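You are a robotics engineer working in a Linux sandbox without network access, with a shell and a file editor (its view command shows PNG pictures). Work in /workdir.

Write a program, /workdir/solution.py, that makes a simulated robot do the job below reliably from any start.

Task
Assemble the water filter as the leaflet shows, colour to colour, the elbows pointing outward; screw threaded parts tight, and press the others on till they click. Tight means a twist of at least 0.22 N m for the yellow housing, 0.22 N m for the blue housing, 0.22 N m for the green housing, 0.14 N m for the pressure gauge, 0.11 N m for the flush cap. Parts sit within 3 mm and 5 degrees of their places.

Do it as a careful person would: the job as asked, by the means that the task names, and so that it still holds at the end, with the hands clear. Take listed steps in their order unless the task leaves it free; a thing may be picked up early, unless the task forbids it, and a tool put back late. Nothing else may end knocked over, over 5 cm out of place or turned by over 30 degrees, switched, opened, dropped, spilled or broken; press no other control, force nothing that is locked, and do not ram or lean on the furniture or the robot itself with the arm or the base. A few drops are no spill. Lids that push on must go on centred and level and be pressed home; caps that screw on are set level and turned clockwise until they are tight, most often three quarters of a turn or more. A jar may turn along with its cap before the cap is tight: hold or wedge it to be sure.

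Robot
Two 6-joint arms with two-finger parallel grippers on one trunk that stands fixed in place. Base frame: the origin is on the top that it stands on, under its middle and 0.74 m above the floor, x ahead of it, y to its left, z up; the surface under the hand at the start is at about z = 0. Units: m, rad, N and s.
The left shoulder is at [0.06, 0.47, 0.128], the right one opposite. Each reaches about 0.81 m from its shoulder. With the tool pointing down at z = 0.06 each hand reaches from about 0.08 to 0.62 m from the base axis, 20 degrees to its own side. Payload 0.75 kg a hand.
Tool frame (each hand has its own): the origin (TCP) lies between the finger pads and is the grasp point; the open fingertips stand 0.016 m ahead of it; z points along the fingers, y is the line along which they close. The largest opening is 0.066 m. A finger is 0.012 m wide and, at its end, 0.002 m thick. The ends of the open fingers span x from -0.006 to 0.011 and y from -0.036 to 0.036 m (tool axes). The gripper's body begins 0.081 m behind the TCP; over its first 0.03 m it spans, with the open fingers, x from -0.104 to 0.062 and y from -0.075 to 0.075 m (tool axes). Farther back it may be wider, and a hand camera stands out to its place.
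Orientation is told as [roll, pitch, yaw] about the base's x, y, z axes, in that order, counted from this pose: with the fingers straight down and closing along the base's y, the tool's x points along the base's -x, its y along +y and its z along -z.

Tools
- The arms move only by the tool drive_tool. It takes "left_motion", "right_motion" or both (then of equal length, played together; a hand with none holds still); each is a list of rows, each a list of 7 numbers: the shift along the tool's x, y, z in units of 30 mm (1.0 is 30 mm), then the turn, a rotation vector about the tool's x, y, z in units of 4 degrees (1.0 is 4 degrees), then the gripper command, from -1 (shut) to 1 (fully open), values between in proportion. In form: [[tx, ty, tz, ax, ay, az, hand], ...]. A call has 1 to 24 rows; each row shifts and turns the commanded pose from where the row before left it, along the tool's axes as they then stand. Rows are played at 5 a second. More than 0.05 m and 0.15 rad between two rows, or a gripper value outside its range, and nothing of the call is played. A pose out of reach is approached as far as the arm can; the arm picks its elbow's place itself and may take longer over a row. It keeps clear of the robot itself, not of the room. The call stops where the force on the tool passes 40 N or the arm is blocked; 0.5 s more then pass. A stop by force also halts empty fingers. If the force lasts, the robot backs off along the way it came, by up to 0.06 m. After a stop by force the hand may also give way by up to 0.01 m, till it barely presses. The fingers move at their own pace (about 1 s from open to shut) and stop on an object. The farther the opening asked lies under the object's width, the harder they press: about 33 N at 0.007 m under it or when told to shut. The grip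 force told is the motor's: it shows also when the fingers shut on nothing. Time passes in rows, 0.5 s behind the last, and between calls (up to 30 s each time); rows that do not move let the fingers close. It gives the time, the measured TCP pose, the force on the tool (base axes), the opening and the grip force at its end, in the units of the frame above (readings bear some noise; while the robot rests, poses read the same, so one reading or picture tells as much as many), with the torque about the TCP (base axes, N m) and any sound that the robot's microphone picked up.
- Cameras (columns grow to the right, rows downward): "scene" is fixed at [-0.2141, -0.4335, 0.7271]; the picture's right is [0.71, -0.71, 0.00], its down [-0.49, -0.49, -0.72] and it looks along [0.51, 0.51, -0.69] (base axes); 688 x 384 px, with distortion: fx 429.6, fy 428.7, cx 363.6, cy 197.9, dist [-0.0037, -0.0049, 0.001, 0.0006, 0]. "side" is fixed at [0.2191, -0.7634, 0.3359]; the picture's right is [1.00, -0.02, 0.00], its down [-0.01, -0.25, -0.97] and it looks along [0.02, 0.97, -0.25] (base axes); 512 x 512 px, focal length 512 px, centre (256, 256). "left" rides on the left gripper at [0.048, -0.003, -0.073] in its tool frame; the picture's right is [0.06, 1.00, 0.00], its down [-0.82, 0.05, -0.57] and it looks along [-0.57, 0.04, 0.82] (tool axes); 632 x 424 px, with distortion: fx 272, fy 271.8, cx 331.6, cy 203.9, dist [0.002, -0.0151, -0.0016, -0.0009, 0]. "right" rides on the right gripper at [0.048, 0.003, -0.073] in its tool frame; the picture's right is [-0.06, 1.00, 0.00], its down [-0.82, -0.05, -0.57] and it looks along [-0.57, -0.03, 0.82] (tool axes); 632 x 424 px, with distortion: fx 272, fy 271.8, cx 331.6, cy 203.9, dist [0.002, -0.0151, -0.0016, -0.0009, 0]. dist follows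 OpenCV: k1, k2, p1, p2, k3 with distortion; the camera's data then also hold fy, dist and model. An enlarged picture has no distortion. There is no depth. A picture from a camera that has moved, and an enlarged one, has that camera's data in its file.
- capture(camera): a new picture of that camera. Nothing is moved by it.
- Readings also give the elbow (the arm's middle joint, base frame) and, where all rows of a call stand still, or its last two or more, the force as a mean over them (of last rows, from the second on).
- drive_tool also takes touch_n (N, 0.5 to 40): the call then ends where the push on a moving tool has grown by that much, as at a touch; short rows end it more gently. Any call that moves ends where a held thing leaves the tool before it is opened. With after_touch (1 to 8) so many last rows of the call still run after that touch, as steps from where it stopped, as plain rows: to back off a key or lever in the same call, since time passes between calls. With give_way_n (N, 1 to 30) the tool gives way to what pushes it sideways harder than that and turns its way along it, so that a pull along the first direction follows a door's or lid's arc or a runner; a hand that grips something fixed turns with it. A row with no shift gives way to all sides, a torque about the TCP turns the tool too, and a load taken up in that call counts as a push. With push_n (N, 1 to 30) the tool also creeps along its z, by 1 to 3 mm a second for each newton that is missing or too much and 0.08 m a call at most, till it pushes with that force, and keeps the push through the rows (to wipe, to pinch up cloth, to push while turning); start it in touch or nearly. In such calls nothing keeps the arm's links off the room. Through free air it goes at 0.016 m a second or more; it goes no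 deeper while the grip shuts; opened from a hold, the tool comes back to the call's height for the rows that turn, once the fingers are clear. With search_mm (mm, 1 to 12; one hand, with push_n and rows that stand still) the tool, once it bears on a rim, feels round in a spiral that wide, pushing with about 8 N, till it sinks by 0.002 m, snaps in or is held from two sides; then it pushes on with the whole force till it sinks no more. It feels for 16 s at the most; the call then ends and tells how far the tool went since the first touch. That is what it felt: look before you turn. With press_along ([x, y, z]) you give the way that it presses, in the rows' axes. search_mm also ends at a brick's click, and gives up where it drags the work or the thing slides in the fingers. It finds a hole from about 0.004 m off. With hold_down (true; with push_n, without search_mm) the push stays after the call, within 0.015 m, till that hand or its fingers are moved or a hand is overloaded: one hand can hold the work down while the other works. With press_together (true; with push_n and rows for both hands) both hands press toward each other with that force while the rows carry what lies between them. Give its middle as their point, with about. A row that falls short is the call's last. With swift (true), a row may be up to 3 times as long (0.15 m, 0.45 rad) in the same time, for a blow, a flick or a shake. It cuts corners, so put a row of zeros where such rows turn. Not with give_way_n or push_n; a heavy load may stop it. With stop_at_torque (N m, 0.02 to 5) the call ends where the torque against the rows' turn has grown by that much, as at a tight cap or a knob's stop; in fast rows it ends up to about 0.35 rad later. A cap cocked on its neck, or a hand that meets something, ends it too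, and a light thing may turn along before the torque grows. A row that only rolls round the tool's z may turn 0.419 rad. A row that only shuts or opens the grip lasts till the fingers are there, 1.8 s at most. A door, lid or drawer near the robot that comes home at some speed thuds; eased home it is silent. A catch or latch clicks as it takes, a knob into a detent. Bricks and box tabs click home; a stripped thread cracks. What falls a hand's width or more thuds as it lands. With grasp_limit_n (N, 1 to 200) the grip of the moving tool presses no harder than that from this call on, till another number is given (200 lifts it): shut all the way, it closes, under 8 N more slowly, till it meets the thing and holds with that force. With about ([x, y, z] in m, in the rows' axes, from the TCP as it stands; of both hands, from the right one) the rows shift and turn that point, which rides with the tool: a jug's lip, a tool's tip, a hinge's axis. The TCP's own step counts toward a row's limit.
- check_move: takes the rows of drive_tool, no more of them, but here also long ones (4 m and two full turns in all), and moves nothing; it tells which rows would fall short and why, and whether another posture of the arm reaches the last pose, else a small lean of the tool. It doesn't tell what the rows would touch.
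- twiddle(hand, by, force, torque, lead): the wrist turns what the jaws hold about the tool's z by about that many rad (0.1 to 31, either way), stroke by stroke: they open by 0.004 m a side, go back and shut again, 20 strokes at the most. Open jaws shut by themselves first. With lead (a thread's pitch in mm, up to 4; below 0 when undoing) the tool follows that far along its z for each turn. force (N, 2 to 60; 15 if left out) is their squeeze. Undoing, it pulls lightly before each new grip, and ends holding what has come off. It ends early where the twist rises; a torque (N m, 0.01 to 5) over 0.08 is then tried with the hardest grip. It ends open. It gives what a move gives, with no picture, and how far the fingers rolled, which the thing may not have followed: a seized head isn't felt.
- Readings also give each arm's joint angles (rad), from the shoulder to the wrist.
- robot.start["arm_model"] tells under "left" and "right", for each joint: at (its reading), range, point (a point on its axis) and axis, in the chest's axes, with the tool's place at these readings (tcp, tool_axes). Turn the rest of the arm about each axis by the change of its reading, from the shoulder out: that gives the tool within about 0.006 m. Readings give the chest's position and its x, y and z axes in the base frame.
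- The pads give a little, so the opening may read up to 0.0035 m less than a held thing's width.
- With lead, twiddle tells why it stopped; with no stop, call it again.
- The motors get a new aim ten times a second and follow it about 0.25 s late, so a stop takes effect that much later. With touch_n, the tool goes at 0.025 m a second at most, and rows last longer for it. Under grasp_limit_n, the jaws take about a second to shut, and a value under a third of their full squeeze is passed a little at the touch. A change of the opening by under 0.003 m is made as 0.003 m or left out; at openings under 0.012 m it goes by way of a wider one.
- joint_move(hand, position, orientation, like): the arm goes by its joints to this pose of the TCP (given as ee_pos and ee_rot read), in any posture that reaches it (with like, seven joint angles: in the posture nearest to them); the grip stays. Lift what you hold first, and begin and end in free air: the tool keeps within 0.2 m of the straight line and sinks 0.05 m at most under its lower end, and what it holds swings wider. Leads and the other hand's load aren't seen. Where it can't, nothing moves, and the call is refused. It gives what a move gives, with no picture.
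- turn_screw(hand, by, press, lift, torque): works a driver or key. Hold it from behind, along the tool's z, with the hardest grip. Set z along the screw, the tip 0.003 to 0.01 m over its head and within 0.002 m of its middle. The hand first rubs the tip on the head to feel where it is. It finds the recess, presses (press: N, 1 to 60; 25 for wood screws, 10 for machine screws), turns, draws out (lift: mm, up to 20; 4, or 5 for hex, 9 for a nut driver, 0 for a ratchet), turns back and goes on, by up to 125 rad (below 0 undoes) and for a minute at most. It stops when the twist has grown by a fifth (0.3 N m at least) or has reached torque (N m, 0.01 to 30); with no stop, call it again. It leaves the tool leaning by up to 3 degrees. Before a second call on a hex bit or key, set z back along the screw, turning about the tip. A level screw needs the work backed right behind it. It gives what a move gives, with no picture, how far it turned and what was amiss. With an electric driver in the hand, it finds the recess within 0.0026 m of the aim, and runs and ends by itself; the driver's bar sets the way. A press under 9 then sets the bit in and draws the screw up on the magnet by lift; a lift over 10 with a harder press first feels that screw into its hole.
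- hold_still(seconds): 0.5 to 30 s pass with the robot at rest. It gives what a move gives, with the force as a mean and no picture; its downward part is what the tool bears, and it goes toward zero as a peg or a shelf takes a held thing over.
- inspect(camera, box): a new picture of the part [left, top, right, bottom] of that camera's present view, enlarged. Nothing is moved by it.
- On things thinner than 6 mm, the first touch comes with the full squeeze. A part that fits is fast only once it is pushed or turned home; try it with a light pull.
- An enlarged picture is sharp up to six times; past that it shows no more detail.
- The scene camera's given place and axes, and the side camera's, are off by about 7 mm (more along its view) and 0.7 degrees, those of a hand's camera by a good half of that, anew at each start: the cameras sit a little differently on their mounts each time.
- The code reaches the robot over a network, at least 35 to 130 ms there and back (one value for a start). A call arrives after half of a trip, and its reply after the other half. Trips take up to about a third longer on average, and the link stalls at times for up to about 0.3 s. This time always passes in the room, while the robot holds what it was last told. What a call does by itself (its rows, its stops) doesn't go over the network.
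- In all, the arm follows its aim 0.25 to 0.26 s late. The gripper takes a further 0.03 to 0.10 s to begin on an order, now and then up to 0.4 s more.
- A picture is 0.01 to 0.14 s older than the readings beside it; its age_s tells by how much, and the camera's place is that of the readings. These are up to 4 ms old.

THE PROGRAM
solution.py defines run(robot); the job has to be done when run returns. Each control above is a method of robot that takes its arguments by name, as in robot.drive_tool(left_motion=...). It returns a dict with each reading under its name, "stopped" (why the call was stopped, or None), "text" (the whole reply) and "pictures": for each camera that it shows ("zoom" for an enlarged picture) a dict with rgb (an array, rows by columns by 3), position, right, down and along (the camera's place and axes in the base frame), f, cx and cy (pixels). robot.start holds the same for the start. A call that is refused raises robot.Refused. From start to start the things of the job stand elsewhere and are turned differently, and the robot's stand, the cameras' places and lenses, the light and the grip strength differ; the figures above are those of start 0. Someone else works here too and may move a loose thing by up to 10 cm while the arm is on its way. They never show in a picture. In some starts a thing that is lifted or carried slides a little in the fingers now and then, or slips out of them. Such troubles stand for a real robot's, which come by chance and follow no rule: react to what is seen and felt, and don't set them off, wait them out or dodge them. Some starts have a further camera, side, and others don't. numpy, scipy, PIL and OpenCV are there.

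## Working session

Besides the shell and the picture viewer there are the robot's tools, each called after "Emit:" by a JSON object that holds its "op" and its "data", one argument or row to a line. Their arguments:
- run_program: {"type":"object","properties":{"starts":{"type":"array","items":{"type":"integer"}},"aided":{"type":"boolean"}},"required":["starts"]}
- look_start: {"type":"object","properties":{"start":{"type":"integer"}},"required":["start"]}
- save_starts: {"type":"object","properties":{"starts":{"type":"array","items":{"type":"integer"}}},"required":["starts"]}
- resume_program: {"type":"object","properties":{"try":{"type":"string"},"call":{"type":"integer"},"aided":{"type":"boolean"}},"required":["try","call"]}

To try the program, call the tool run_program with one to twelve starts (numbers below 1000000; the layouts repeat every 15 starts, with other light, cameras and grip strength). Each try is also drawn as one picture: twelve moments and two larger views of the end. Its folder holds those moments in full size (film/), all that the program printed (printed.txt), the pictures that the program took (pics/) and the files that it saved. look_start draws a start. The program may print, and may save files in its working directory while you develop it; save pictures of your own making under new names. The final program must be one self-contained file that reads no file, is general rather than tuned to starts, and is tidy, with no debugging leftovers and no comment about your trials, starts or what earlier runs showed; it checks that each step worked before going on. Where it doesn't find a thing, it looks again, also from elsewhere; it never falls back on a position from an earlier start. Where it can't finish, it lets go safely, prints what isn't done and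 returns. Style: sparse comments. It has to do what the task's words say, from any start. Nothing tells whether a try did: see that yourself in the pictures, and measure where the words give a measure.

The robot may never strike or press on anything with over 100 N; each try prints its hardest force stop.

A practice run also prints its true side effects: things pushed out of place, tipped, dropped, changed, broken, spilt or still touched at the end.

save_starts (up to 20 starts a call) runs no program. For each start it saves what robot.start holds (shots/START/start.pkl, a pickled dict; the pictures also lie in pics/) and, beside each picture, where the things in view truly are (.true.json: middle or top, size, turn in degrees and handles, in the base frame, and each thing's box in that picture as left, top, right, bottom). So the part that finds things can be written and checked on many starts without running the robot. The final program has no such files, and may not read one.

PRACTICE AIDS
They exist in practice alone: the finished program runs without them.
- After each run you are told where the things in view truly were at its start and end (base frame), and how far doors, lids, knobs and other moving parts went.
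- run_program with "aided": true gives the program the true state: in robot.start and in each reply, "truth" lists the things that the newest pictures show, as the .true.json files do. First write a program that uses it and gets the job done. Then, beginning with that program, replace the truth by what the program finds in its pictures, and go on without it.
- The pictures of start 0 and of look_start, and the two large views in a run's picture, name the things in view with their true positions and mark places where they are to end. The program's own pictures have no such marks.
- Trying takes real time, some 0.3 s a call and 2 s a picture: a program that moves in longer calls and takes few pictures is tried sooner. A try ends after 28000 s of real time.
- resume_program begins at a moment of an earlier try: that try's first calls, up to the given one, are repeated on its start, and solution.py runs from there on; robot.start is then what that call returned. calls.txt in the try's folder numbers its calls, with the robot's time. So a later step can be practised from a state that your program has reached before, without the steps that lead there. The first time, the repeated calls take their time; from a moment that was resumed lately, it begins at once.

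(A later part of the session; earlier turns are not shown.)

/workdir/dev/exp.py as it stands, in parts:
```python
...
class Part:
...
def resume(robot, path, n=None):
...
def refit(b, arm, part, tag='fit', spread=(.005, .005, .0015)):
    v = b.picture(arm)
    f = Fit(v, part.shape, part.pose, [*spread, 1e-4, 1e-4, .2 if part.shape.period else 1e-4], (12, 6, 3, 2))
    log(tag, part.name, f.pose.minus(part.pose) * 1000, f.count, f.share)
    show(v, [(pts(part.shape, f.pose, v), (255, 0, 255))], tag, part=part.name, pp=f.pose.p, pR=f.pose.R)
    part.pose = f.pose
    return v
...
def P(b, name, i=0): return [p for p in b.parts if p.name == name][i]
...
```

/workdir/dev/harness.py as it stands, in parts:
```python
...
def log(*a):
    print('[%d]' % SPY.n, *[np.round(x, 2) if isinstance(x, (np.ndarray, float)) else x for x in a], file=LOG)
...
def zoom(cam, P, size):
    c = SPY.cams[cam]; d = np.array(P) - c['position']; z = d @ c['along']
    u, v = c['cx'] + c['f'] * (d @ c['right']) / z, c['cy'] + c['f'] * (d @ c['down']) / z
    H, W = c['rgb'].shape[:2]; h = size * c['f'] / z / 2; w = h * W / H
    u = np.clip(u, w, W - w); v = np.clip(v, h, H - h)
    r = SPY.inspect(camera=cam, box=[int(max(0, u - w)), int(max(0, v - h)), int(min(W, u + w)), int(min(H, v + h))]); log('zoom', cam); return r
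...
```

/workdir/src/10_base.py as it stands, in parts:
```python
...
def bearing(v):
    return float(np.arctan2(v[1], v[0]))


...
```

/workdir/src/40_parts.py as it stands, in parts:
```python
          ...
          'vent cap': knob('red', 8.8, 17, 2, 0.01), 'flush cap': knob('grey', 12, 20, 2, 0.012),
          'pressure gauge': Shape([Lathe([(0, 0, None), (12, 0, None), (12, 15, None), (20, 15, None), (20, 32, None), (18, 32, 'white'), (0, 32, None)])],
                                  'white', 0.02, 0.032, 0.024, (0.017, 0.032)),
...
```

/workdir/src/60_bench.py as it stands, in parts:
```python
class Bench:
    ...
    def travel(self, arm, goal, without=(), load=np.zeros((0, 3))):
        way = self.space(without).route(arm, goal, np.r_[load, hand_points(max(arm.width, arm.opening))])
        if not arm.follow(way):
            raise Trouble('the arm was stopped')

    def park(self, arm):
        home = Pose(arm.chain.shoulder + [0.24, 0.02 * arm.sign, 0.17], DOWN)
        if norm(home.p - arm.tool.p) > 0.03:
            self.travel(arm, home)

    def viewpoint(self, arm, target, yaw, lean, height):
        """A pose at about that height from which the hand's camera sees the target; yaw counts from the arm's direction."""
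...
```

```bash
cd /workdir; cat src/50_space.py src/60_bench.py; cat dev/mk.sh dev/harness.py dev/exp.py dev/e3.py
```

```text
def solid(pose, low, high, radius=0.0):
    """A box between two corners, swollen sideways by a radius."""
    return pose @ Pose(np.add(low, high) / 2), np.subtract(high, low) / 2, radius


def post(pose, radius, low, high):
    return solid(pose, (0, 0, low), (0, 0, high), radius)


def lattice(xs, ys, zs):
    return np.array([(x, y, z) for x in xs for y in ys for z in zs])


PALM = np.concatenate([lattice((-0.02, 0, 0.02), np.linspace(-0.076, 0.076, 15), [-0.081]),
                       lattice((-0.02, 0.02), (-0.076, -0.055, 0.055, 0.076), [-0.098]),
                       lattice((-0.035, 0.035), np.linspace(-0.035, 0.035, 5), [-0.094]),
                       lattice((0.04, 0.062), np.linspace(-0.02, 0.02, 4), (-0.074, -0.097)),
                       lattice(np.linspace(-0.117, -0.045, 7), (-0.026, -0.009, 0.009, 0.026), [-0.102]),
                       lattice([-0.12], (-0.026, 0, 0.026), (-0.125, -0.15)), circles(0.04, (-0.12, -0.15, -0.18, -0.21), 10)])


def hand_points(opening):
    """The hand's surface in the tool's frame; the last eight points are the fingertips."""
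    sections = np.array([finger.reshape(4, 4, 3) for finger in finger_points(opening)]).transpose(1, 0, 2, 3).reshape(4, 8, 3)
    edges = [np.linspace(sections[i], sections[i - 1], 3, endpoint=False).reshape(-1, 3) for i in (3, 2, 1)]
    return np.concatenate([PALM, *edges, sections[0]])


class Space:
    """Obstacles. Fingertips may come close to the first few, which things stand on."""

    def __init__(self, floors, others):
        frames, self.halves, self.radii = zip(*floors, *others)
        self.axes = np.concatenate([f.R for f in frames], 1)
        self.origins = np.concatenate([f.p @ f.R for f in frames])
        self.floors = len(floors)

    def gaps(self, points):
        x, y, z = (np.abs(points @ self.axes - self.origins).reshape(len(points), -1, 3) - self.halves).transpose(2, 0, 1)
        side = np.hypot(np.maximum(x, 0), np.maximum(y, 0)) + np.minimum(np.maximum(x, y), 0) - self.radii
        return np.hypot(np.maximum(side, 0), np.maximum(z, 0)) + np.minimum(np.maximum(side, z), 0)

    def clearance(self, tool, points):
        gaps = self.gaps(tool(points))
        gaps[-24:, :self.floors] += 0.012
        return gaps.min()

    def route(self, arm, goal, points):
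        """Joint places to a pose by the lowest way that is clear."""
        start, best = arm.tool, (-1, None)
        ends = [self.clearance(pose, points) for pose in (start, goal)]
        for level, back in [(level, back) for level in (0, 0.12, 0.17, 0.21, 0.25, 0.29, 0.33) for back in (0, 0.08)]:
            first, last = [arm.within_reach(p.moved(Z * max(0, level - p.p[2])), p.p * [1, 1, 0] + Z * max(level, p.p[2])) for p in (start, goal)]
            if first is None or last is None:
                continue
            stops = [arm.joints_for(first), arm.joints_for(last)]
            if back:
                middle = arm.tool_at(np.mean(stops, 0))
                stops.insert(1, arm.joints_for(middle.moved(back * unit(arm.chain.shoulder * [0, 1, 0] + 0.2 * X - middle.p * [1, 1, 0]))))
            way = arm.line(first) if level > start.p[2] else []
            way += [q for a, b in zip([(way or [arm.q])[-1]] + stops[1:], stops[1:]) for q in arm.swing(a, b)]
            way += arm.line(goal, start=last) if level > goal.p[2] else []
            if min(arm.chain.slack(q) for q in way) < -0.09:
                continue
            poses = [arm.tool_at(q) for q in way]
            wanted = [min(0.022, *(gap + 0.25 * norm((pose.p - end.p)[:2]) - 0.002 for gap, end in zip(ends, (start, goal)))) for pose in poses]
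            spare = min(self.clearance(pose, points) - gap for pose, gap in zip(poses, wanted))
            if spare >= 0:
                return way
            best = max(best, (spare, way), key=lambda option: option[0])
        if best[0] < -0.012:
            raise Trouble('no clear way')
        return best[1]


class Bench:
    """What is known of the work place, and the looking that keeps it so."""
    SIGHT = unit(np.array([0, -0.3, 1]))

    def __init__(self, robot):
        self.robot = robot
        self.arms = [Arm(robot, side) for side in SIDES]
        for arm in self.arms:
            arm.mount = arm.told.inv @ View(robot.start['pictures'][arm.side]).pose
            arm.white = None
        self.calibration = Calibration(self.arms)
        self.parts, self.leaflet, self.rack = [], None, None

    @property
    def manifold(self):
        return self.calibration.manifold

    def space(self, without=()):
        floors = [solid(Pose(), (-1, -1, -0.1), (1, 1, 0))]
        others = [post(Pose(), 0.03, 0, 0.8), post(Pose(), 0.05, 0, 0.07)]
        for arm in self.arms:
            others += [post(Pose(arm.chain.shoulder * [1, 1, 0]), radius, 0, top) for radius, top in ((0.105, 0.01), (0.065, 0.16))]
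        if not self.parts:
            others.append(solid(Pose(), (-1, -1, 0), (1, 1, 0.135)))
        if self.manifold:
            floors.append(solid(self.manifold, (-0.098, -0.152, 0), (0.046, 0.152, DECK)))
            others += [post(self.manifold @ Pose((*place, DECK)), 0.022, 0, 0.014) for place in NECKS.values()]
            others += [post(self.manifold @ Pose((*place, DECK)), 0.004, 0, 0.013) for place in PORTS.values()]
        if self.rack:
            floors.append(solid(self.rack, (-0.135, -0.026, 0), (0.135, 0.026, 0.027)))
        if self.leaflet:
            others.append(solid(self.leaflet, (0, -0.215, 0), (0.15, 0.215, 0.3)))
        for part in self.parts:
            if part.pose and part not in without:
                others += [solid(part.pose, *box) for box in part.shape.boxes]
        return Space(floors, others)

    def travel(self, arm, goal, without=(), load=np.zeros((0, 3))):
        way = self.space(without).route(arm, goal, np.r_[load, hand_points(max(arm.width, arm.opening))])
        if not arm.follow(way):
            raise Trouble('the arm was stopped')

    def park(self, arm):
        home = Pose(arm.chain.shoulder + [0.24, 0.02 * arm.sign, 0.17], DOWN)
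        if norm(home.p - arm.tool.p) > 0.03:
            self.travel(arm, home)

    def viewpoint(self, arm, target, yaw, lean, height):
        """A pose at about that height from which the hand's camera sees the target; yaw counts from the arm's direction."""
        R = tool_axes(bearing(target - arm.chain.shoulder) + yaw, lean)
        for raised in height + np.arange(0, 0.2, 0.02):
            sight = R @ arm.mount.R @ self.SIGHT
            camera = R @ arm.mount.p
            pose = arm.within_reach(Pose(target + sight * (raised + camera[2] - target[2]) / sight[2] - camera, R), target)
            if pose and self.space().clearance(pose, hand_points(MAX_OPEN)) > 0.025:
                return pose
        return None

    def picture(self, arm):
        view = View(self.robot.capture(camera=arm.side)['pictures'][arm.side], arm.white)
        view.pose = arm.tool @ arm.mount
        for finger in finger_points(arm.opening):
            for section in (0, 4, 8):
                view.hide(arm.tool(finger[section:section + 8]))
        return view

    def calibrate(self, arm, view, guess):
        balance_on_deck(view, guess)
        fit = Fit(view, lambda eye: DISCS, guess, [0.01] * 3 + [0.05] * 3, (10, 5, 2, 2), view.pose.p)
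        if fit.count < 90 or fit.share < 0.5:
            return False
        arm.white, camera = view.white, fit.pose.inv @ view.pose
        self.calibration.add(arm, camera, fit.information)
        view.pose = self.manifold @ camera
        return True

    def find_manifold(self):
        for name in ('scene', 'side'):
            found = name in self.robot.start['pictures'] and search_manifold(View(self.robot.capture(camera=name)['pictures'][name]))
            if found:
                return found
        raise Trouble('the manifold was not found')

    def start_up(self):
        for arm in self.arms:
            self.park(arm)
        found = self.find_manifold()
        self.calibration.manifold = Pose(found.p * [1, 1, 0], turn(Z * bearing(found.R[:, 0])))
        for arm in self.arms:
            known = 0
            for yaw, lean, height in ((0, 0.2, 0.26), (1.3, 0.1, 0.2), (0.6, 0.55, 0.18), (0, 0, 0.17), (-0.6, 0.55, 0.18), (-1.3, 0.1, 0.2), (-0.5, -0.2, 0.24)):
                pose = self.viewpoint(arm, self.manifold((-0.03, 0.04 * arm.sign, DECK)), yaw * arm.sign, lean, height)
                if pose:
                    self.travel(arm, pose)
                    view = self.picture(arm)
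                    guess = self.manifold if known >= 2 else search_manifold(view)
                    before = view.pose
                    ok = bool(guess) and self.calibrate(arm, view, guess)
                    known += ok
                    log(arm.side, ok, pose.p, view.pose.minus(before) * 1000)
            self.park(arm)
#!/bin/bash
# usage: mk.sh testfile  -> solution.py = src parts + testfile
cd /workdir; cat src/[1-8]*.py "$@" > solution.py; python3 -m py_compile solution.py && echo built $(wc -l < solution.py)


import pickle, io, os, sys, time as _time
LOG = open('log.txt', 'w', buffering=1)
np.set_printoptions(suppress=True, linewidth=200, precision=4)
def log(*a):
    print('[%d]' % SPY.n, *[np.round(x, 2) if isinstance(x, (np.ndarray, float)) else x for x in a], file=LOG)
class Spy:
    def __init__(s, r): s.r = r; s.n = 0; s.start = r.start; s.Refused = r.Refused; s.truth = r.start.get('truth'); s.last = r.start; s.verbose = False
    def __getattr__(s, k):
        f = getattr(s.r, k)
        def g(**kw):
            out = f(**kw); s.n += 1
            if out.get('truth'): s.truth = out['truth']
            if 't' in out: s.last = out
            extra = [l for l in out['text'].split('\n') if l.strip() and 'joints allow' not in l and not l.startswith(('t:', 'left_', 'right_', 'chest', 'truth'))] if k not in ('capture', 'inspect') else []
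            if extra or out.get('stopped'): log('   ', k, out.get('stopped') or '', ' | '.join(extra)[:400])
            return out
        return g
class _P(pickle.Pickler):
    def persistent_id(s, o):
        if isinstance(o, Spy): return ('spy', 0)
        if isinstance(o, type) and globals().get(o.__name__) is o and o.__module__ == __name__: return ('cls', o.__name__)
        if isinstance(o, Shape): return ('shape', [k for k, v in SHAPES.items() if v is o][0])
class _U(pickle.Unpickler):
    def persistent_load(s, p): return SPY if p[0] == 'spy' else globals()[p[1]] if p[0] == 'cls' else SHAPES[p[1]]
def save(obj, name=None):
    with open(name or 'state_%d.pkl' % SPY.n, 'wb') as f: _P(f).dump((SPY.n, obj))
    if not name: log('saved')
def load(path, n=None):
    SPY.n, obj = _U(open('/workdir/runs/' + path, 'rb')).load(); SPY.n = n or SPY.n; return obj
def spy(robot):
    global SPY; SPY = Spy(robot); return SPY
def things():
    t = SPY.truth; return t if isinstance(t, list) else t['things']
def tpose(t):
    y = np.radians(t['yaw']) + {'orange elbow': np.pi, 'tap grip': np.pi / 2}.get(t['name'], 0)
    return Pose([*t['centre'][:2], t['foot_top_z'][0]], turn(Z * y))
def zoom(cam, P, size):
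    c = SPY.cams[cam]; d = np.array(P) - c['position']; z = d @ c['along']
    u, v = c['cx'] + c['f'] * (d @ c['right']) / z, c['cy'] + c['f'] * (d @ c['down']) / z
    H, W = c['rgb'].shape[:2]; h = size * c['f'] / z / 2; w = h * W / H
    u = np.clip(u, w, W - w); v = np.clip(v, h, H - h)
    r = SPY.inspect(camera=cam, box=[int(max(0, u - w)), int(max(0, v - h)), int(min(W, u + w)), int(min(H, v + h))]); log('zoom', cam); return r
def show(view, items, name, **extra):
    im = np.clip(view.image * 215, 0, 255).astype(np.uint8)[..., ::-1].copy()
    im[view.hidden > .5] = im[view.hidden > .5] * .7 + np.array([40, 0, 40])
    for P, col in items:
        if len(P):
            for u in np.round(view.project(np.array(P))).astype(int):
                if 0 <= u[0] < im.shape[1] and 0 <= u[1] < im.shape[0]: im[u[1], u[0]] = col
    cv2.imwrite('v%04d_%s.png' % (SPY.n, name), im)
    with open('v%04d_%s.pkl' % (SPY.n, name), 'wb') as f: pickle.dump(dict(raw=np.clip(view.raw,0,255).astype(np.uint8), white=view.white, p=view.pose.p, R=view.pose.R, hidden=view.hidden.astype(np.uint8), focal=view.focal, centre=view.centre, **extra), f)

PAD = np.array([0, 0, 0.010])
class Part:
    def __init__(s, name, pose): s.name, s.shape, s.pose = name, SHAPES[name], pose
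def grasp_pose(pose, shape, yaw, lean):
    return pose @ Pose(Z * shape.hold, tool_axes(yaw, lean)) @ Pose(-PAD + Y * getattr(shape, 'aside', 0))
def stance(arm, space, pose, shape, lean, yaws, rise):
    best = (np.inf, None, None)
    points = hand_points(min(MAX_OPEN, shape.width + 0.016))
    for yaw in yaws:
        tool = grasp_pose(pose, shape, yaw, lean)
        if min(arm.chain.slack(arm.joints_for(tool.moved(Z * h))) for h in (0, rise)) < 0: continue
        gap = min(space.clearance(tool.moved(Z * h), points) for h in (0, .02, .05))
        q = arm.joints_for(tool)
        cost = (max(0, 0.018 - gap) / 0.005) ** 2 + 0.3 * q[5] ** 2 + q[3] ** 2
        if cost < best[0]: best = (cost, tool, gap)
    return best
ALL = np.arange(24) * np.pi / 12
def resume(robot, path, n=None):
    spy(robot); b, T, SPY.cams = load(path, n)
    for a in b.arms: a.read(robot.start) if 't' in robot.start and 'left_ee_pos' in robot.start else None
    for a in b.arms:
        if not hasattr(a, 'leads'): a.leads = np.array([-a.FRICTION, a.FRICTION])
    if not b.parts:
        b.parts = [Part(t['name'], tpose(t)) for t in T]
        r = [p for p in b.parts if p.name == 'seal ring']
        b.rack = Pose(r[1].pose.p * [1, 1, 0], turn(Z * bearing(r[0].pose.p - r[2].pose.p)))
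    return b, T
def pts(shape, pose, view): return pose(np.array(shape(pose.inv(view.pose.p)).points))
def refit(b, arm, part, tag='fit', spread=(.005, .005, .0015)):
    v = b.picture(arm)
    f = Fit(v, part.shape, part.pose, [*spread, 1e-4, 1e-4, .2 if part.shape.period else 1e-4], (12, 6, 3, 2))
    log(tag, part.name, f.pose.minus(part.pose) * 1000, f.count, f.share)
    show(v, [(pts(part.shape, f.pose, v), (255, 0, 255))], tag, part=part.name, pp=f.pose.p, pR=f.pose.R)
    part.pose = f.pose
    return v
def inhand(b, arm, part, grip, tag='hand', fix=False):
    v = b.picture(arm); guess = arm.tool @ grip
    f = Fit(v, part.shape, guess, [.003, .0015, .003, .02, .1, .1 if part.shape.period else 1e-4], (12, 6, 3, 2), arm.tool(PAD), arm.tool.R)
    new = arm.tool.inv @ f.pose
    log(tag, part.name, 'foot moved (tool)', new.minus(grip) * 1000, f.count, f.share)
    items = [(pts(part.shape, f.pose, v), (255, 0, 255))]
    if fix:
        if part.name != 'seal ring': v.hide(f.pose(part.shape.skin))
        for p in b.parts:
            if p is not part and p.pose and p.name != 'seal ring': v.hide(p.pose(p.shape.skin))
        tool = arm.tool
        m = Fit(v, lambda e: DISCS, b.manifold, [.002] * 3 + [.004] * 3, (6, 3, 2), tool.p)
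        true = b.manifold @ m.pose.inv @ tool
        log('   fix', true.minus(tool) * 1000, m.count, m.share)
        arm.fix = true.minus(arm.chain.pose(arm.q + arm.offsets))
        items.append((m.pose(np.array(DISCS.points)), (0, 255, 0)))
    show(v, items, tag, part=part.name, pp=f.pose.p, pR=f.pose.R)
    return new
def st(arm, tag='', grip=None):
    r = arm.reply; s = arm.side
    log(tag, 'tcp', arm.tool.p * 1000, *(['foot', (arm.tool @ grip).p * 1000] if grip else []), 'F', arm.force, 'T', np.array(r[s + '_torque']), 'open %.1f' % (arm.opening * 1000), 'grip', r[s + '_finger_force'])
def seat(b, place, z=0): return b.manifold @ Pose((*place, DECK + z))

def pick(b, arm, part, lean=0, yaws=ALL, width=0, limit=200):
    c, tool, gap = stance(arm, b.space([part]), part.pose, part.shape, lean, yaws, 0.05); log('pick', part.name, c, gap)
    grip = tool.inv @ part.pose
    arm.width = min(MAX_OPEN, part.shape.width + .024)
    up = Z * (part.shape.height - part.shape.hold + .03)
    b.travel(arm, tool.moved(up)); refit(b, arm, part)
    tool = part.pose @ grip.inv
    arm.move(tool, .008); arm.settle(tool, PAD, along=.0015, tries=4); st(arm); refit(b, arm, part)
    arm.jaws(width, limit); st(arm, 'shut')
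    arm.move(arm.tool.moved(Z * .04), .012); st(arm, 'lifted')
    return inhand(b, arm, part, grip), grip
def over(b, arm, part, grip, target, lean, yaws, rise):
    c, tool, gap = stance(arm, b.space([part]), target, part.shape, lean, yaws, 0.03); log('over', part.name, c, gap)
    if not part.shape.period: target = Pose(target.p, turn(Z * bearing((tool @ grip).R[:, 0])))
    goal = target.moved(Z * rise) @ grip.inv
    b.travel(arm, arm.within_reach(goal, goal(grip.p)), [part], grip(part.shape.skin))
    return target


def P(b, name, i=0): return [p for p in b.parts if p.name == name][i]
def insert(b, arm, part, grip, target, entry, need=.003, deep=.009):
    for attempt in range(8):
        t = target.moved(heading(attempt * 2.4) * .001 * (attempt > 1))
        at = lambda z: t.moved(Z * z) @ grip.inv
        arm.move(at(entry + .014), .012); arm.move(at(entry + .005), .003)
        grip = inhand(b, arm, part, grip, fix=True)
        arm.settle(at(entry + .004), grip.p, across=.0006, along=.003, tries=4); e1 = ((arm.tool @ grip).p - target.p) * 1000
        arm.move(at(entry - deep), .003, touching=True, rest=1); e2 = ((arm.tool @ grip).p - target.p) * 1000
        log('attempt', attempt, e1, e2, arm.force)
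        if e2[2] < (entry - need) * 1000: return grip
    raise Trouble('blocked')
def press(arm, grip, target, z=.002):
    q = arm.joints_for(target.moved(Z * z) @ grip.inv)
    for f in (4, 9, 14, 19, 24, 29, 33):
        arm.push(q, grip.p, f); st(arm, 'push %d' % f, grip)
        if 'heard' in arm.reply['text']: break
    arm.relax()
def leave(b, arm, part, target, up=None):
    arm.jaws(min(MAX_OPEN, part.shape.width + .02)); arm.move(arm.tool.moved(Z * (up or part.shape.height - part.shape.hold + .02)), .012)
    part.pose = target; refit(b, arm, part, 'end', (.003, .003, .005))
def run(robot):
    b, T = resume(robot, '014_start6/state_109.pkl')
    arm = b.arms[0]
    for colour, lean in (('yellow', 0), ('blue', 0), ('green', .2)):
        part = P(b, colour + ' cartridge')
        grip, g0 = pick(b, arm, part, lean)
        target = over(b, arm, part, grip, seat(b, NECKS[colour]), lean, ALL, .04)
        grip = insert(b, arm, part, grip, target, .018)
        press(arm, grip, target)
        leave(b, arm, part, target)
    b.park(arm)
    save((b, T, SPY.cams))
    arm = b.arms[1]; part = P(b, 'green housing')
    grip, g0 = pick(b, arm, part, 0)
    target = over(b, arm, part, grip, seat(b, NECKS['green']), 0, ALL, .115)
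    grip = inhand(b, arm, part, grip, fix=True)
    at = lambda z: target.moved(Z * z) @ grip.inv
    arm.settle(at(.11), grip.p, tries=3); st(arm, 'over', grip)
    arm.move(at(.03), .01); st(arm, 'over', grip)
    grip = inhand(b, arm, part, grip, fix=True)
    arm.settle(at(.022), grip.p, tries=4); st(arm, 'over', grip); log(target.p * 1000)
    for z in (.015, .01, .005, 0):
        arm.move(at(z), .003, touching=True); st(arm, 'z', grip)
    grip = inhand(b, arm, part, grip, fix=True)
    save((b, T, SPY.cams, grip, target))
```

View /workdir/start0/pics/000_scene.png

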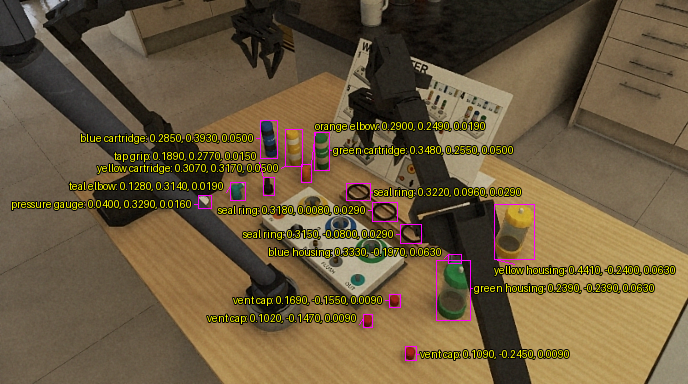

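```bash
cd /workdir; ls runs/018_start6 runs/018_start6/film | head -80; cat dev/last.sh dev/dims.py dev/d2.py dev/mont.py dev/e4.py dev/dry.py; ls shots/6 shots/6/pics
```

```text
runs/018_start6:
calls.txt
film
film.png
log.txt
pics
printed.txt
solution.py
state_180.pkl
state_204.pkl
v0111_fit.pkl
v0111_fit.png
v0114_fit.pkl
v0114_fit.png
v0117_hand.pkl
v0117_hand.png
v0121_hand.pkl
v0121_hand.png
v0131_end.pkl
v0131_end.png
v0133_fit.pkl
v0133_fit.png
v0135_fit.pkl
v0135_fit.png
v0138_hand.pkl
v0138_hand.png
v0142_hand.pkl
v0142_hand.png
v0150_end.pkl
v0150_end.png
v0152_fit.pkl
v0152_fit.png
v0158_fit.pkl
v0158_fit.png
v0161_hand.pkl
v0161_hand.png
v0165_hand.pkl
v0165_hand.png
v0179_end.pkl
v0179_end.png
v0182_fit.pkl
v0182_fit.png
v0185_fit.pkl
v0185_fit.png
v0188_hand.pkl
v0188_hand.png
v0190_hand.pkl
v0190_hand.png
v0195_hand.pkl
v0195_hand.png
v0204_hand.pkl
v0204_hand.png

runs/018_start6/film:
00_129s.png
01_138s.png
02_147s.png
03_155s.png
04_164s.png
05_174s.png
06_194s.png
07_206s.png
08_218s.png
09_230s.png
10_243s.png
11_253s.png
#!/bin/bash
cd /workdir; d=$(ls -d runs/* | tail -1); echo $d; cut -c1-${1:-260} $d/log.txt; ls $d | grep -E '^v.*png' | tr '\n' ' '
from lib import *
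from scipy.optimize import least_squares
def loadview(f):
    d=pickle.load(open(f,'rb'));v=View.__new__(View);v.raw=d['raw'].astype(np.float32);v.size=np.array(v.raw.shape[1::-1]);v.focal=d['focal'];v.centre=d['centre'];v.balance(d['white']);v.pose=Pose(d['p'],d['R']);v.hidden=d['hidden'].astype(np.float32);v.d=d;v.f=f
    if 'pp' in d: v.part=Pose(d['pp'],d['pR'])
    return v
def tune(make,x0,views,zs,prior=3.,yaw=False,reaches=(8,5,3,3,2)):
    x=np.array(x0,float);P=[Pose([*v.part.p[:2],z],v.part.R) for v,z in zip(views,zs)];n=len(x)
    for reach in reaches:
        obs=[]
        for v,p in zip(views,P):
            o=make(x)(p.inv(v.pose.p));pt,px,nm,w=find_edges(v,o,p,reach);obs.append((pt,px,nm,np.array(o.points)))
        rows=[];ms=[]
        for k,(v,p,(pt,px,nm,allp)) in enumerate(zip(views,P,obs)):
            u=v.project(p(pt));J=np.zeros((len(pt),n+3*len(views)))
            for i in range(n):
                y=x.copy();y[i]+=.02;q=np.array(make(y)(p.inv(v.pose.p)).points)
                idx=np.linalg.norm(pt[:,None]-q[None],axis=2).argmin(1);dq=q[idx]-pt;dq[np.linalg.norm(dq,axis=1)>1e-4]=0
                J[:,i]=((v.project(p(pt+dq))-u)*nm).sum(1)/.02
            for i,tw in enumerate(([1e-5,0,0,0,0,0],[0,1e-5,0,0,0,0],[0,0,0,0,0,1e-3*yaw])):
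                J[:,n+3*k+i]=((v.project(p.nudged(np.array(tw))(pt))-u)*nm).sum(1)/.01
            rows.append(J);ms.append(((px-u)*nm).sum(1))
        J=np.concatenate(rows);m=np.concatenate(ms);s=np.zeros(J.shape[1])
        for it in range(8):
            w=1/(1+((m-J@s)/max(.6,reach/4))**2)**1.5
            s=np.linalg.solve(J.T@(J*w[:,None])+np.eye(len(s))/prior**2,J.T@(w*m))
        x+=s[:n];P=[p.nudged(np.r_[s[n+3*k:n+3*k+2]*1e-3,0,0,0,s[n+3*k+2]*.1*yaw]) for k,p in enumerate(P)]
    print(x.round(2),'n',len(m),'inl',(np.abs(m-J@s)<.9).mean().round(2),'med',np.median(np.abs(m-J@s)).round(2))
    return x,P
from dims import *
import glob
V=[loadview(f) for f in sorted(glob.glob('/workdir/runs/015_start6/v*fit.pkl'))]
for c,band in (('yellow','white'),('blue','black'),('green','wood')):
    W=[v for v in V if v.d['part'].startswith(c)]
    def mk(x):
        r,a,b,d,e,f,g,h=x
        return Shape([Lathe([(0,0,c),(r,0,c),(r,a,band),(r,b,c),(r,d,band),(r,e,c),(r,f,c),(g,h,c),(0,h,c)])],c,.016,.1,0,0)
    x,P=tune(mk,[15.8,20,39,69,86,97,13,100],W,[0]*len(W))
    ims=[show(v,[(p(np.array(mk(x)(p.inv(v.pose.p)).points)),(255,0,255))],3,(250,50,420,260)) for v,p in zip(W,P)]
    cv2.imwrite(f'/tmp/{c}.png',np.concatenate(ims,0))
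    print([p.p*1000 for p in P])
mont([f'/tmp/{c}.png' for c in NECKS],'/workdir/pics/m.png',3)
import sys,cv2,numpy as np
def mont(files,out,cols=2,scale=1.0,label=True):
    ims=[]
    for f in files:
        i=cv2.imread(f) if isinstance(f,str) else f
        if scale!=1: i=cv2.resize(i,None,fx=scale,fy=scale,interpolation=cv2.INTER_AREA if scale<1 else cv2.INTER_CUBIC)
        if label and isinstance(f,str): cv2.putText(i,f.split('/')[-1][:-4],(3,12),0,0.45,(0,255,255),1)
        ims.append(i)
    h=max(i.shape[0] for i in ims);w=max(i.shape[1] for i in ims)
    rows=(len(ims)+cols-1)//cols
    o=np.zeros((rows*h,cols*w,3),np.uint8)
    for k,i in enumerate(ims): o[k//cols*h:k//cols*h+i.shape[0],k%cols*w:k%cols*w+i.shape[1]]=i
    cv2.imwrite(out,o)
if __name__=='__main__':
    mont(sys.argv[3:],'/workdir/pics/m.png',int(sys.argv[1]),float(sys.argv[2]))
def run(robot):
    b, T = resume(robot, '014_start6/state_109.pkl')
    arm = b.arms[0]; rng = np.random.default_rng(1); R = []
    b.travel(arm, Pose([.3, .08, .13], tool_axes(-1, 0)))
    home = arm.aim.copy()
    def go(aim, n, kind):
        q0 = arm.q; a0 = arm.aim; rows = arm.rows_through(np.linspace(arm.aim, aim, n + 1)[1:]); arm.aim = aim
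        arm.read(robot.drive_tool(left_motion=rows)); R.append(np.r_[kind, n, aim, a0, arm.q, q0, arm.force, arm.reply['left_torque'], arm.reply['t']])
    for i in range(50):
        step = rng.choice([0, .004, .01, .03, .05], 6) * np.where(rng.random(6) < .5 + 6 * (home - arm.aim), 1, -1)
        go(arm.aim + step, int(rng.choice([2, 5])), 0)
        if i % 2: go(arm.aim, 3, 1)
    down = arm.chain.solve(arm.chain.pose(home).moved(-Z * .03))
    for i in range(10):
        go(home, 3, 2); go(down, [3, 10][i % 2], 3); go(down, 2, 1)
    np.save('R.npy', np.array(R))
from ds import *
log=print
class Dry:
    def __init__(s,st):
        s.start=pickle.load(open(f'/workdir/shots/{st}/start.pkl','rb'));s.st=dict(s.start);s.st['stopped']=None;s.rows=0;s.calls=0
    def drive_tool(s,**k):
        s.calls+=1
        for h in SIDES:
            if h+'_motion' in k:
                P=Pose(s.st[h+'_ee_pos'],Rotation.from_euler('xyz',s.st[h+'_ee_rot']).as_matrix()@DOWN)
                P=s.st.get(h+'cmd',P)
                for r in k[h+'_motion']:
                    r=np.array(r);assert norm(r[:3])*.03<=.05 and np.radians(norm(r[3:6])*4)<=.15,r
                    P=P@Pose(r[:3]*.03,turn(np.radians(r[3:6]*4)));s.rows+=1
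                s.st[h+'cmd']=P
                s.st[h+'_ee_pos']=P.p-Z*.008;s.st[h+'_ee_rot']=Rotation.from_matrix(P.R@DOWN).as_euler('xyz');s.st[h+'_opening']=(r[6]+1)/2*.066
        return dict(s.st)
if __name__=='__main__':
  for st in (0,6):
    rb=Dry(st);b=Bench(rb)
    b.find_manifold=lambda:search_manifold(View(rb.start['pictures']['scene']))
    class V: pose=Pose()
    b.picture=lambda a:V;b.calibrate=lambda *a:True
    import lib;lib.search_manifold=lambda v,f=search_manifold:Pose() if v is V else f(v);lib.log=print
    t=time.time();b.start_up();print(time.time()-t,rb.calls,rb.rows)
shots/6:
pics
start.pkl

shots/6/pics:
000_left.json
000_left.png
000_left.true.json
000_right.json
000_right.png
000_right.true.json
000_scene.json
000_scene.png
000_scene.true.json
000_side.json
000_side.png
000_side.true.json
```

```bash
cd /workdir; R=runs/018_start6; python3 dev/mont.py 2 1 $R/v0182_fit.png $R/v0185_fit.png $R/v0188_hand.png $R/v0195_hand.png; tail -32 $R/log.txt | cut -c1-220; cat dev/lib.py dev/ds.py; cat shots/6/pics/000_scene.true.json | head -c 2500
```

```text
[180] pick green housing 0.0 0.05
[182] fit green housing [ 1.37  3.04 -1.45 -0.   -0.   -0.  ] 119 0.61
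[184]  tcp [ 338.   -179.87  114.49] F [-5.6 -4.5 -0.4] T [ 0.13 -0.01 -0.04] open 65.9 grip 0.0
[185] fit green housing [-0.06 -0.02  0.62 -0.   -0.   -0.  ] 82 0.43
[186] shut tcp [ 338.5  -179.47  114.59] F [-3.94 -4.64 -0.11] T [0.02 0.07 0.02] open 52.2 grip 32.5
[187] lifted tcp [ 338.42 -180.07  153.89] F [ 1.1  0.5 -5.5] T [ 0.2  -0.08 -0.03] open 52.2 grip 32.4
[188] hand green housing foot moved (tool) [ -2.98  -2.84  -1.76  25.83 -29.99  -0.  ] 93 0.55
[188] over green housing 0.38 0.02
[190] hand green housing foot moved (tool) [ 0.22 -0.22 -0.73  2.48 -2.54 -0.  ] 92 0.54
[190]    fix [ 0.36 -0.15 -0.17 -0.06 -0.06 -1.23] 87 1.0
[193] over tcp [310.51 -53.14 260.35] foot [312.93 -49.4  145.85] F [ -7.9 -11.6  -8.5] T [ 0.17 -0.18  0.02] open 52.2 grip 32.9
[194]     drive_tool stopped in row 8 (right hand): the force on the tool passed its limit at 44 N (the readings are from after the stop); the commanded pose is now the measured one stops so far: 1, the hardest at 44 N |
[194] over tcp [319.77 -59.1  233.59] foot [324.87 -53.27 119.27] F [ 0.3  0.4 -3.9] T [ 0.16 -0.18 -0.03] open 52.2 grip 32.9
[195] hand green housing foot moved (tool) [ -5.56   5.49  -3.61 -57.34 -67.75  -0.01] 56 0.34
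[195]    fix [ 0.09 -0.39  1.59 -0.32  0.49 -1.99] 94 0.93
[196]     drive_tool  stops so far: 1, the hardest at 44 N
[197]     drive_tool  stops so far: 1, the hardest at 44 N
[198]     drive_tool  stops so far: 1, the hardest at 44 N
[199]     drive_tool  stops so far: 1, the hardest at 44 N
[199] over tcp [316.68 -45.81 173.24] foot [316.33 -49.24  62.06] F [3.3 1.7 6.2] T [ 0.29 -0.16  0.07] open 52.2 grip 33.1
[199] [312.92 -49.48  36.02]
[200]     drive_tool  stops so far: 1, the hardest at 44 N
[200] z tcp [313.28 -49.38 172.69] foot [315.98 -49.77  61.48] F [ 7.3  9.4 11. ] T [-0.19  0.05 -0.02] open 52.2 grip 32.2
[201]     drive_tool  heard: snap | stops so far: 1, the hardest at 44 N
[201] z tcp [312.05 -47.79 169.37] foot [315.34 -48.22  58.17] F [ 1.9  0.3 15.7] T [-0.37  0.04 -0.05] open 52.2 grip 33.3
[202]     drive_tool  stops so far: 1, the hardest at 44 N
[202] z tcp [311.14 -46.5  168.6 ] foot [314.93 -45.94  57.42] F [ 0.6  0.6 19.3] T [-0.28 -0.28 -0.02] open 52.2 grip 32.5
[203]     drive_tool  stops so far: 1, the hardest at 44 N
[203] z tcp [310.02 -45.59 168.16] foot [314.15 -43.54  57.01] F [ 1.   3.4 24.9] T [-0.37 -0.05 -0.05] open 52.2 grip 32.7
[204] hand green housing foot moved (tool) [ -0.12   3.76  -0.68 -32.42   1.4   -0.  ] 80 0.5
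[204]    fix [-0.48  0.56 -1.17 -0.59 -0.44  0.7 ] 144 0.96
[204] saved
import glob,pickle,json,sys,time
for f in sorted(glob.glob('/workdir/src/[1-8]*.py')): exec(compile(open(f).read(),f,'exec'))
np.set_printoptions(suppress=True,linewidth=200,precision=4)
from mont import mont
class Fake:
    def __init__(s,start): s.start=start
def show(view,items=(),scale=1,box=None):
    im=np.clip(view.image*215,0,255).astype(np.uint8)[...,::-1].copy()
    im[view.hidden>.5]=im[view.hidden>.5]*.6+np.array([60,0,60])
    if scale!=1: im=cv2.resize(im,None,fx=scale,fy=scale,interpolation=cv2.INTER_CUBIC)
    for P,col in items:
        if len(P):
            for u in view.project(np.array(P)):
                u=((u+.5)*scale).astype(int)
                if 0<=u[0]<im.shape[1] and 0<=u[1]<im.shape[0]: im[u[1],u[0]]=col; cv2.circle(im,(int(u[0]),int(u[1])),1 if scale>1.4 else 0,col,-1)
    if box is not None: b=(np.array(box)*scale).astype(int);im=im[b[1]:b[3],b[0]:b[2]]
    return im
from lib import *
def truth(st):
    th={}
    for f in glob.glob(f'/workdir/shots/{st}/pics/*.true.json'):
        for t in json.load(open(f))['things']: th[(t['name'],tuple(t['centre']))]=t
    return list(th.values())
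def tpose(t):
    y=np.radians(t['yaw'])+{'orange elbow':np.pi,'tap grip':np.pi/2}.get(t['name'],0)
    return Pose([*t['centre'][:2],t['foot_top_z'][0]],turn(Z*y))
def calviews(st):
    D=pickle.load(open(f'/workdir/runs/005_start{st}/cal.pkl','rb'));rb=Fake(D['start'])
    A={s:Arm(rb,s) for s in SIDES}
    for s,a in A.items(): a.mount=a.told.inv@View(rb.start['pictures'][s]).pose
    cal=Calibration(A.values());V=[]
    for n,i in enumerate([i+k for i in range(26) for k in (0,26)]):
        l=D['log'][i];a=A[l['h']];a.read(l['r']);v=View(l['pic']);v.pose=a.tool@a.mount
        m=search_manifold(v) if n<4 else cal.manifold
        if cal.manifold is None: cal.manifold=Pose(m.p*[1,1,0],turn(Z*bearing(m.R[:,0])))
        balance_on_deck(v,m);f=Fit(v,lambda e:DISCS,m,[.01]*3+[.05]*3,(10,5,2,2),v.pose.p)
        v.rel=f.pose.inv@v.pose;v.arm=a;cal.add(a,v.rel,f.information);V.append(v)
    for v in V:
        v.pose=cal.manifold@v.rel;v.tool=v.pose@v.arm.mount.inv
        for P in finger_points(.066): v.hide(v.tool(P))
    return cal,V
{"time_s": 0.0, "things": [{"name": "seal ring", "centre": [0.422, 0.154, 0.029], "size": [0.055, 0.055, 0.004], "yaw": -77.0, "tilt": 0, "foot_top_z": [0.027, 0.031], "box": [371, 173, 391, 188]}, {"name": "seal ring", "centre": [0.442, 0.068, 0.029], "size": [0.055, 0.055, 0.004], "yaw": -77.0, "tilt": 0, "foot_top_z": [0.027, 0.031], "box": [389, 191, 409, 207]}, {"name": "seal ring", "centre": [0.461, -0.018, 0.029], "size": [0.055, 0.055, 0.004], "yaw": -77.0, "tilt": 0, "foot_top_z": [0.027, 0.031], "box": [408, 211, 429, 228]}, {"name": "yellow cartridge", "centre": [0.403, 0.361, 0.05], "size": [0.032, 0.032, 0.1], "yaw": -109.0, "tilt": 0, "foot_top_z": [0.0, 0.1], "box": [342, 115, 354, 146]}, {"name": "yellow housing", "centre":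 [0.545, -0.158, 0.063], "size": [0.054, 0.054, 0.126], "yaw": -74.0, "tilt": 0, "foot_top_z": [0.0, 0.126], "box": [460, 222, 488, 265]}, {"name": "vent cap", "centre": [0.154, -0.083, 0.009], "size": [0.018, 0.018, 0.017], "yaw": -65.0, "tilt": 0, "foot_top_z": [0.0, 0.017], "box": [316, 276, 324, 285]}, {"name": "blue cartridge", "centre": [0.264, 0.342, 0.05], "size": [0.032, 0.032, 0.1], "yaw": -124.0, "tilt": 0, "foot_top_z": [0.0, 0.1], "box": [301, 131, 314, 162]}, {"name": "blue housing", "centre": [0.454, -0.214, 0.063], "size": [0.054, 0.054, 0.126], "yaw": -113.0, "tilt": 0, "foot_top_z": [0.0, 0.126], "box": [439, 251, 467, 294]}, {"name": "vent cap", "centre": [0.368, -0.246, 0.009], "size": [0.018, 0.018, 0.017], "yaw": -98.0, "tilt": 0, "foot_top_z": [0.0, 0.017], "box": [420, 301, 428, 310]}, {"name": "green cartridge", "centre": [0.484, 0.233, 0.05], "size": [0.032, 0.032, 0.1], "yaw": -83.0, "tilt": 0, "foot_top_z": [0.0, 0.1], "box": [384, 135, 396, 166]}, {"name": "green housing", "centre": [0.337, -0.183, 0.063], "size": [0.054, 0.054, 0.126], "yaw": -62.0, "tilt": 0, "foot_top_z": [0.0, 0.126], "box": [391, 256, 416, 300]}, {"name": "vent cap", "centre": [0.24, -0.167, 0.009], "size": [0.018, 0.018, 0.017], "yaw": -70.0, "tilt": 0, "foot_top_z": [0.0, 0.017], "box": [360, 292, 367, 301]}, {"name": "orange elbow", "centre": [0.307, 0.28, 0.019], "size": [0.036, 0.024, 0.037], "yaw": -157.0, "tilt": 0, "foot_top_z": [0.0, 0.037], "box": [323, 157, 334, 172]}, {"name": "teal elbow", "centre": [0.413, 0.257, 0.019], "size": [0.036, 0.024, 0.037], "yaw": 25.0, "tilt": 0, "foot_top_z": [0.0, 0.037], "box": [359, 152, 370, 167]}, {"name": "tap grip", "centre": [0.16, 0.16, 0.015], "size": [0.024, 0.04, 0.0
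```

View /workdir/pics/m.png

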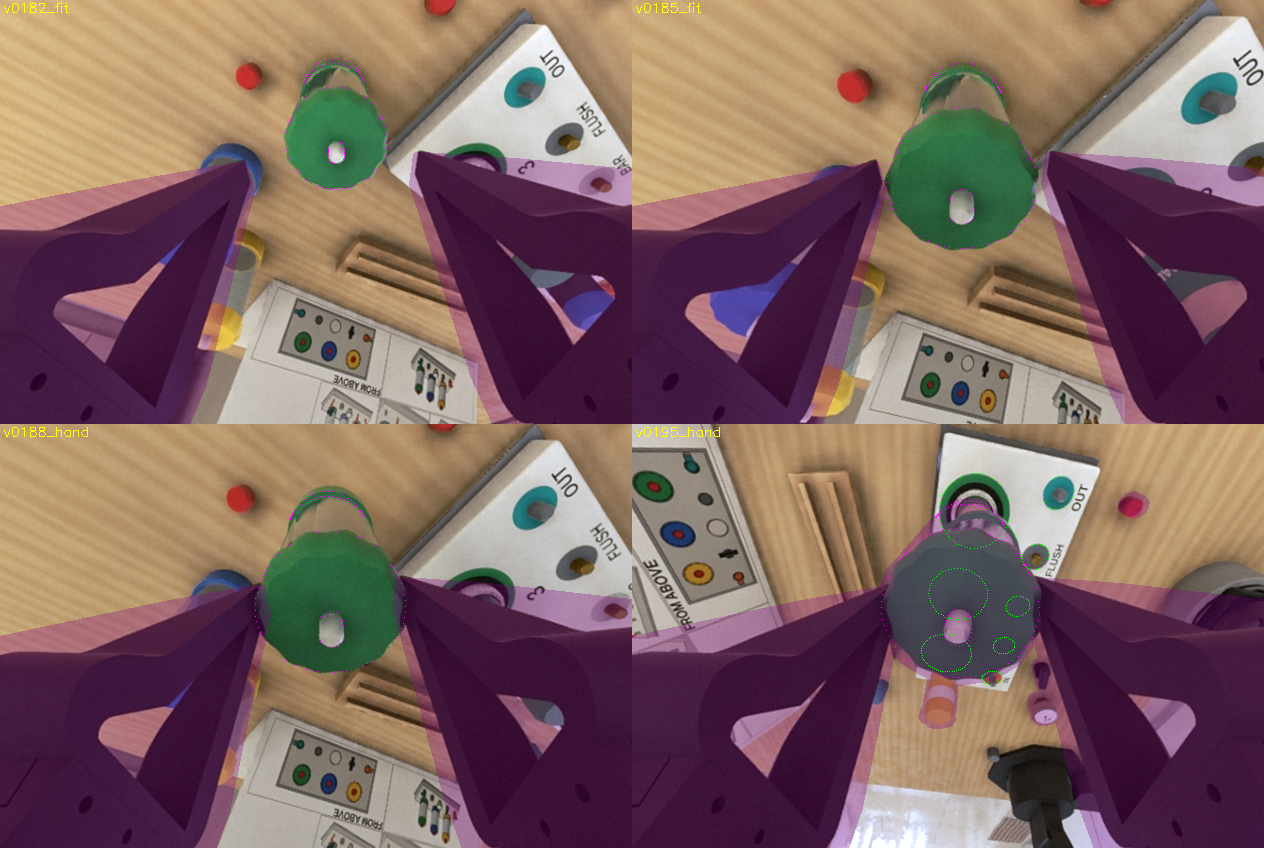

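```bash
cd /workdir; cat > dev/e5.py <<'EOF'
def run(robot):
    b, T = resume(robot, '014_start6/state_109.pkl')
    for p in b.parts: log(p.name, p.pose.p * 1000, np.degrees(bearing(p.pose.R[:, 0])))
    zoom('side', P(b, 'green housing').pose.p + Z * .063, .16)
    zoom('side', P(b, 'vent cap', 1).pose.p + Z * .01, .07)
    for arm, names in ((b.arms[0], ['pressure gauge', 'tap grip', 'orange elbow', 'teal elbow']), (b.arms[1], ['green housing', 'blue housing', 'vent cap'])):
        for name in names:
            part = P(b, name, name == 'vent cap')
            for yaw, lean, h in ((0, 0, .05), (1.2, .4, .05), (-1.2, .4, .05), (0, .9, .04)):
                pose = b.viewpoint(arm, part.pose.p + Z * part.shape.height / 2, yaw, lean, h + part.shape.height)
                if pose is None: continue
                try: b.travel(arm, pose)
                except Trouble as e: log(e); continue
                refit(b, arm, Part(name, part.pose), name.replace(' ', '_'))
        b.park(arm)
EOF
dev/mk.sh dev/harness.py dev/exp.py dev/e5.py
```

```text
built 1007
```

Emit:
{"op": "resume_program", "data": {
  "try": "014_start6",
  "call": 109
}}

```text
start 6: the program ran to its end; ended at 270 s after 64 calls; force stops 0; side effects: none; picture: runs/019_start6/film.png
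truly, at the start (base frame, m): seal ring middle [0.422, 0.154, 0.029], turned -77.0 degrees; seal ring middle [0.442, 0.068, 0.029], turned -77.0 degrees; seal ring middle [0.461, -0.018, 0.029], turned -77.0 degrees; yellow cartridge middle [0.403, 0.361, 0.05], turned -109.0 degrees; yellow housing middle [0.545, -0.158, 0.063], turned -74.0 degrees; vent cap middle [0.154, -0.083, 0.009], turned -65.0 degrees; blue cartridge middle [0.264, 0.342, 0.05], turned -124.0 degrees; blue housing middle [0.454, -0.214, 0.063], turned -113.0 degrees; vent cap middle [0.368, -0.246, 0.009], turned -98.0 degrees; green cartridge middle [0.484, 0.233, 0.05], turned -83.0 degrees; green housing middle [0.337, -0.183, 0.063], turned -62.0 degrees; vent cap middle [0.24, -0.167, 0.009], turned -70.0 degrees; orange elbow middle [0.307, 0.28, 0.019], turned -157.0 degrees; teal elbow middle [0.413, 0.257, 0.019], turned 25.0 degrees; tap grip middle [0.16, 0.16, 0.015], turned 11.0 degrees; pressure gauge middle [0.131, 0.238, 0.016], turned -120.0 degrees
truly, at the end (base frame, m): seal ring middle [0.312, 0.132, 0.038], turned -146.0 degrees; seal ring middle [0.312, 0.04, 0.038], turned -152.0 degrees; seal ring middle [0.312, -0.052, 0.038], turned -20.0 degrees; yellow cartridge middle [0.403, 0.361, 0.05], turned -109.0 degrees; yellow housing middle [0.545, -0.158, 0.063], turned -74.0 degrees; vent cap middle [0.154, -0.083, 0.009], turned -65.0 degrees; blue cartridge middle [0.264, 0.342, 0.05], turned -124.0 degrees; blue housing middle [0.454, -0.214, 0.063], turned -113.0 degrees; vent cap middle [0.368, -0.246, 0.009], turned -98.0 degrees; green cartridge middle [0.484, 0.233, 0.05], turned -83.0 degrees; green housing middle [0.337, -0.183, 0.063], turned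 -62.0 degrees; vent cap middle [0.24, -0.167, 0.009], turned -70.0 degrees; orange elbow middle [0.307, 0.28, 0.019], turned -157.0 degrees; teal elbow middle [0.413, 0.257, 0.019], turned 25.0 degrees; tap grip middle [0.16, 0.16, 0.015], turned 11.0 degrees; pressure gauge middle [0.131, 0.238, 0.016], turned -120.0 degrees
```

```bash
cd /workdir; dev/last.sh 150; ls runs/019*/pics | head -5
```

```text
runs/019_start6
[109] seal ring [312.53 133.42  32.67] 45.2
[109] seal ring [315.38  38.7   36.08] 30.21
[109] seal ring [313.61 -46.26  32.33] 150.11
[109] yellow cartridge [403. 361.   0.] -109.0
[109] yellow housing [ 545. -158.    0.] -74.0
[109] vent cap [154. -83.   0.] -65.0
[109] blue cartridge [264. 342.   0.] -124.0
[109] blue housing [ 454. -214.    0.] -113.0
[109] vent cap [ 368. -246.    0.] -98.0
[109] green cartridge [484. 233.   0.] -83.0
[109] green housing [ 337. -183.    0.] -62.0
[109] vent cap [ 240. -167.    0.] -70.0
[109] orange elbow [307. 280.   0.] 23.0
[109] teal elbow [413. 257.   0.] 25.0
[109] tap grip [160. 160.   0.] 101.0
[109] pressure gauge [131. 238.   0.] -120.0
[110] zoom side
[111] zoom side
[113] pressure_gauge pressure gauge [-0.4   2.21 -0.79 -0.    0.    0.  ] 72 1.0
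[115] pressure_gauge pressure gauge [ 0.35  2.73 -1.11  0.    0.   -0.  ] 71 0.99
[118] pressure_gauge pressure gauge [-0.36  2.07 -0.52  0.    0.   -0.  ] 72 1.0
[120] pressure_gauge pressure gauge [-3.53  0.47 -0.63  0.    0.    0.  ] 72 1.0
[122] tap_grip tap grip [ 0.74  2.19 -2.85 -0.    0.   37.82] 69 0.48
[124] tap_grip tap grip [  1.8    3.11  -2.41   0.     0.   -17.91] 95 0.73
[127] tap_grip tap grip [-0.37  2.1  -1.45  0.    0.   12.74] 88 0.68
[129] tap_grip tap grip [ -2.26   0.44  -0.86  -0.    -0.   -22.47] 114 0.74
[131] orange_elbow orange elbow [ -6.06  -0.63  -1.89   0.    -0.   -56.94] 76 0.54
[133] orange_elbow orange elbow [-3.69  1.41 -3.13  0.    0.   35.53] 102 0.75
[136] orange_elbow orange elbow [-6.96 -2.7  -1.7  -0.    0.    8.68] 106 0.73
[138] orange_elbow orange elbow [  -8.18   -1.58   -0.81    0.     -0.   -126.21] 104 0.73
[140] teal_elbow teal elbow [ -3.26  -1.97  -2.87  -0.    -0.   156.86] 62 0.44
[142] teal_elbow teal elbow [-2.9   1.88 -3.01  0.    0.   18.22] 96 0.7
[145] teal_elbow teal elbow [-5.81 -2.29 -1.6  -0.    0.   11.56] 111 0.77
[148] green_housing green housing [ 1.17  2.85 -0.87  0.   -0.   -0.  ] 123 0.62
[150] green_housing green housing [ 1.13  3.01 -0.56  0.    0.   -0.  ] 142 0.66
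[153] green_housing green housing [ 1.64  3.27 -0.67 -0.    0.    0.  ] 147 0.69
[155] blue_housing blue housing [ 2.5   3.41 -0.95  0.   -0.   -0.  ] 134 0.67
[157] blue_housing blue housing [ 1.83  3.1  -0.21  0.    0.    0.  ] 143 0.67
[160] blue_housing blue housing [ 2.33  3.76 -0.54 -0.    0.   -0.  ] 151 0.71
[162] blue_housing blue housing [ 2.43  3.86 -0.96  0.   -0.   -0.  ] 181 0.84
[164] vent_cap vent cap [ 1.82  3.87 -0.57  0.    0.   -0.  ] 41 0.77
[166] vent_cap vent cap [ 1.29  3.91 -0.86 -0.    0.    0.  ] 52 1.0
[169] vent_cap vent cap [ 2.13  3.49 -0.77 -0.    0.    0.  ] 36 0.68
[172] vent_cap vent cap [ 0.6   2.29 -0.36  0.   -0.   -0.  ] 52 1.0
v0113_pressure_gauge.png v0115_pressure_gauge.png v0118_pressure_gauge.png v0120_pressure_gauge.png v0122_tap_grip.png v0124_tap_grip.png v0127_tap_grip.png v0129_tap_grip.png v0131_orange_elbow.png v0133_orange_elbow.png v0136_orange_elbow.png v0138_orange_elbow.png v0140_teal_elbow.png v0142_teal_elbow.png v0145_teal_elbow.png v0148_green_housing.png v0150_green_housing.png v0153_green_housing.png v0155_blue_housing.png v0157_blue_housing.png v0160_blue_housing.png v0162_blue_housing.png v0164_vent_cap.png v0166_vent_cap.png v0169_vent_cap.png v0172_vent_cap.png 132_zoom.json
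132_zoom.png
133_zoom.json
133_zoom.png
136_left.json
```

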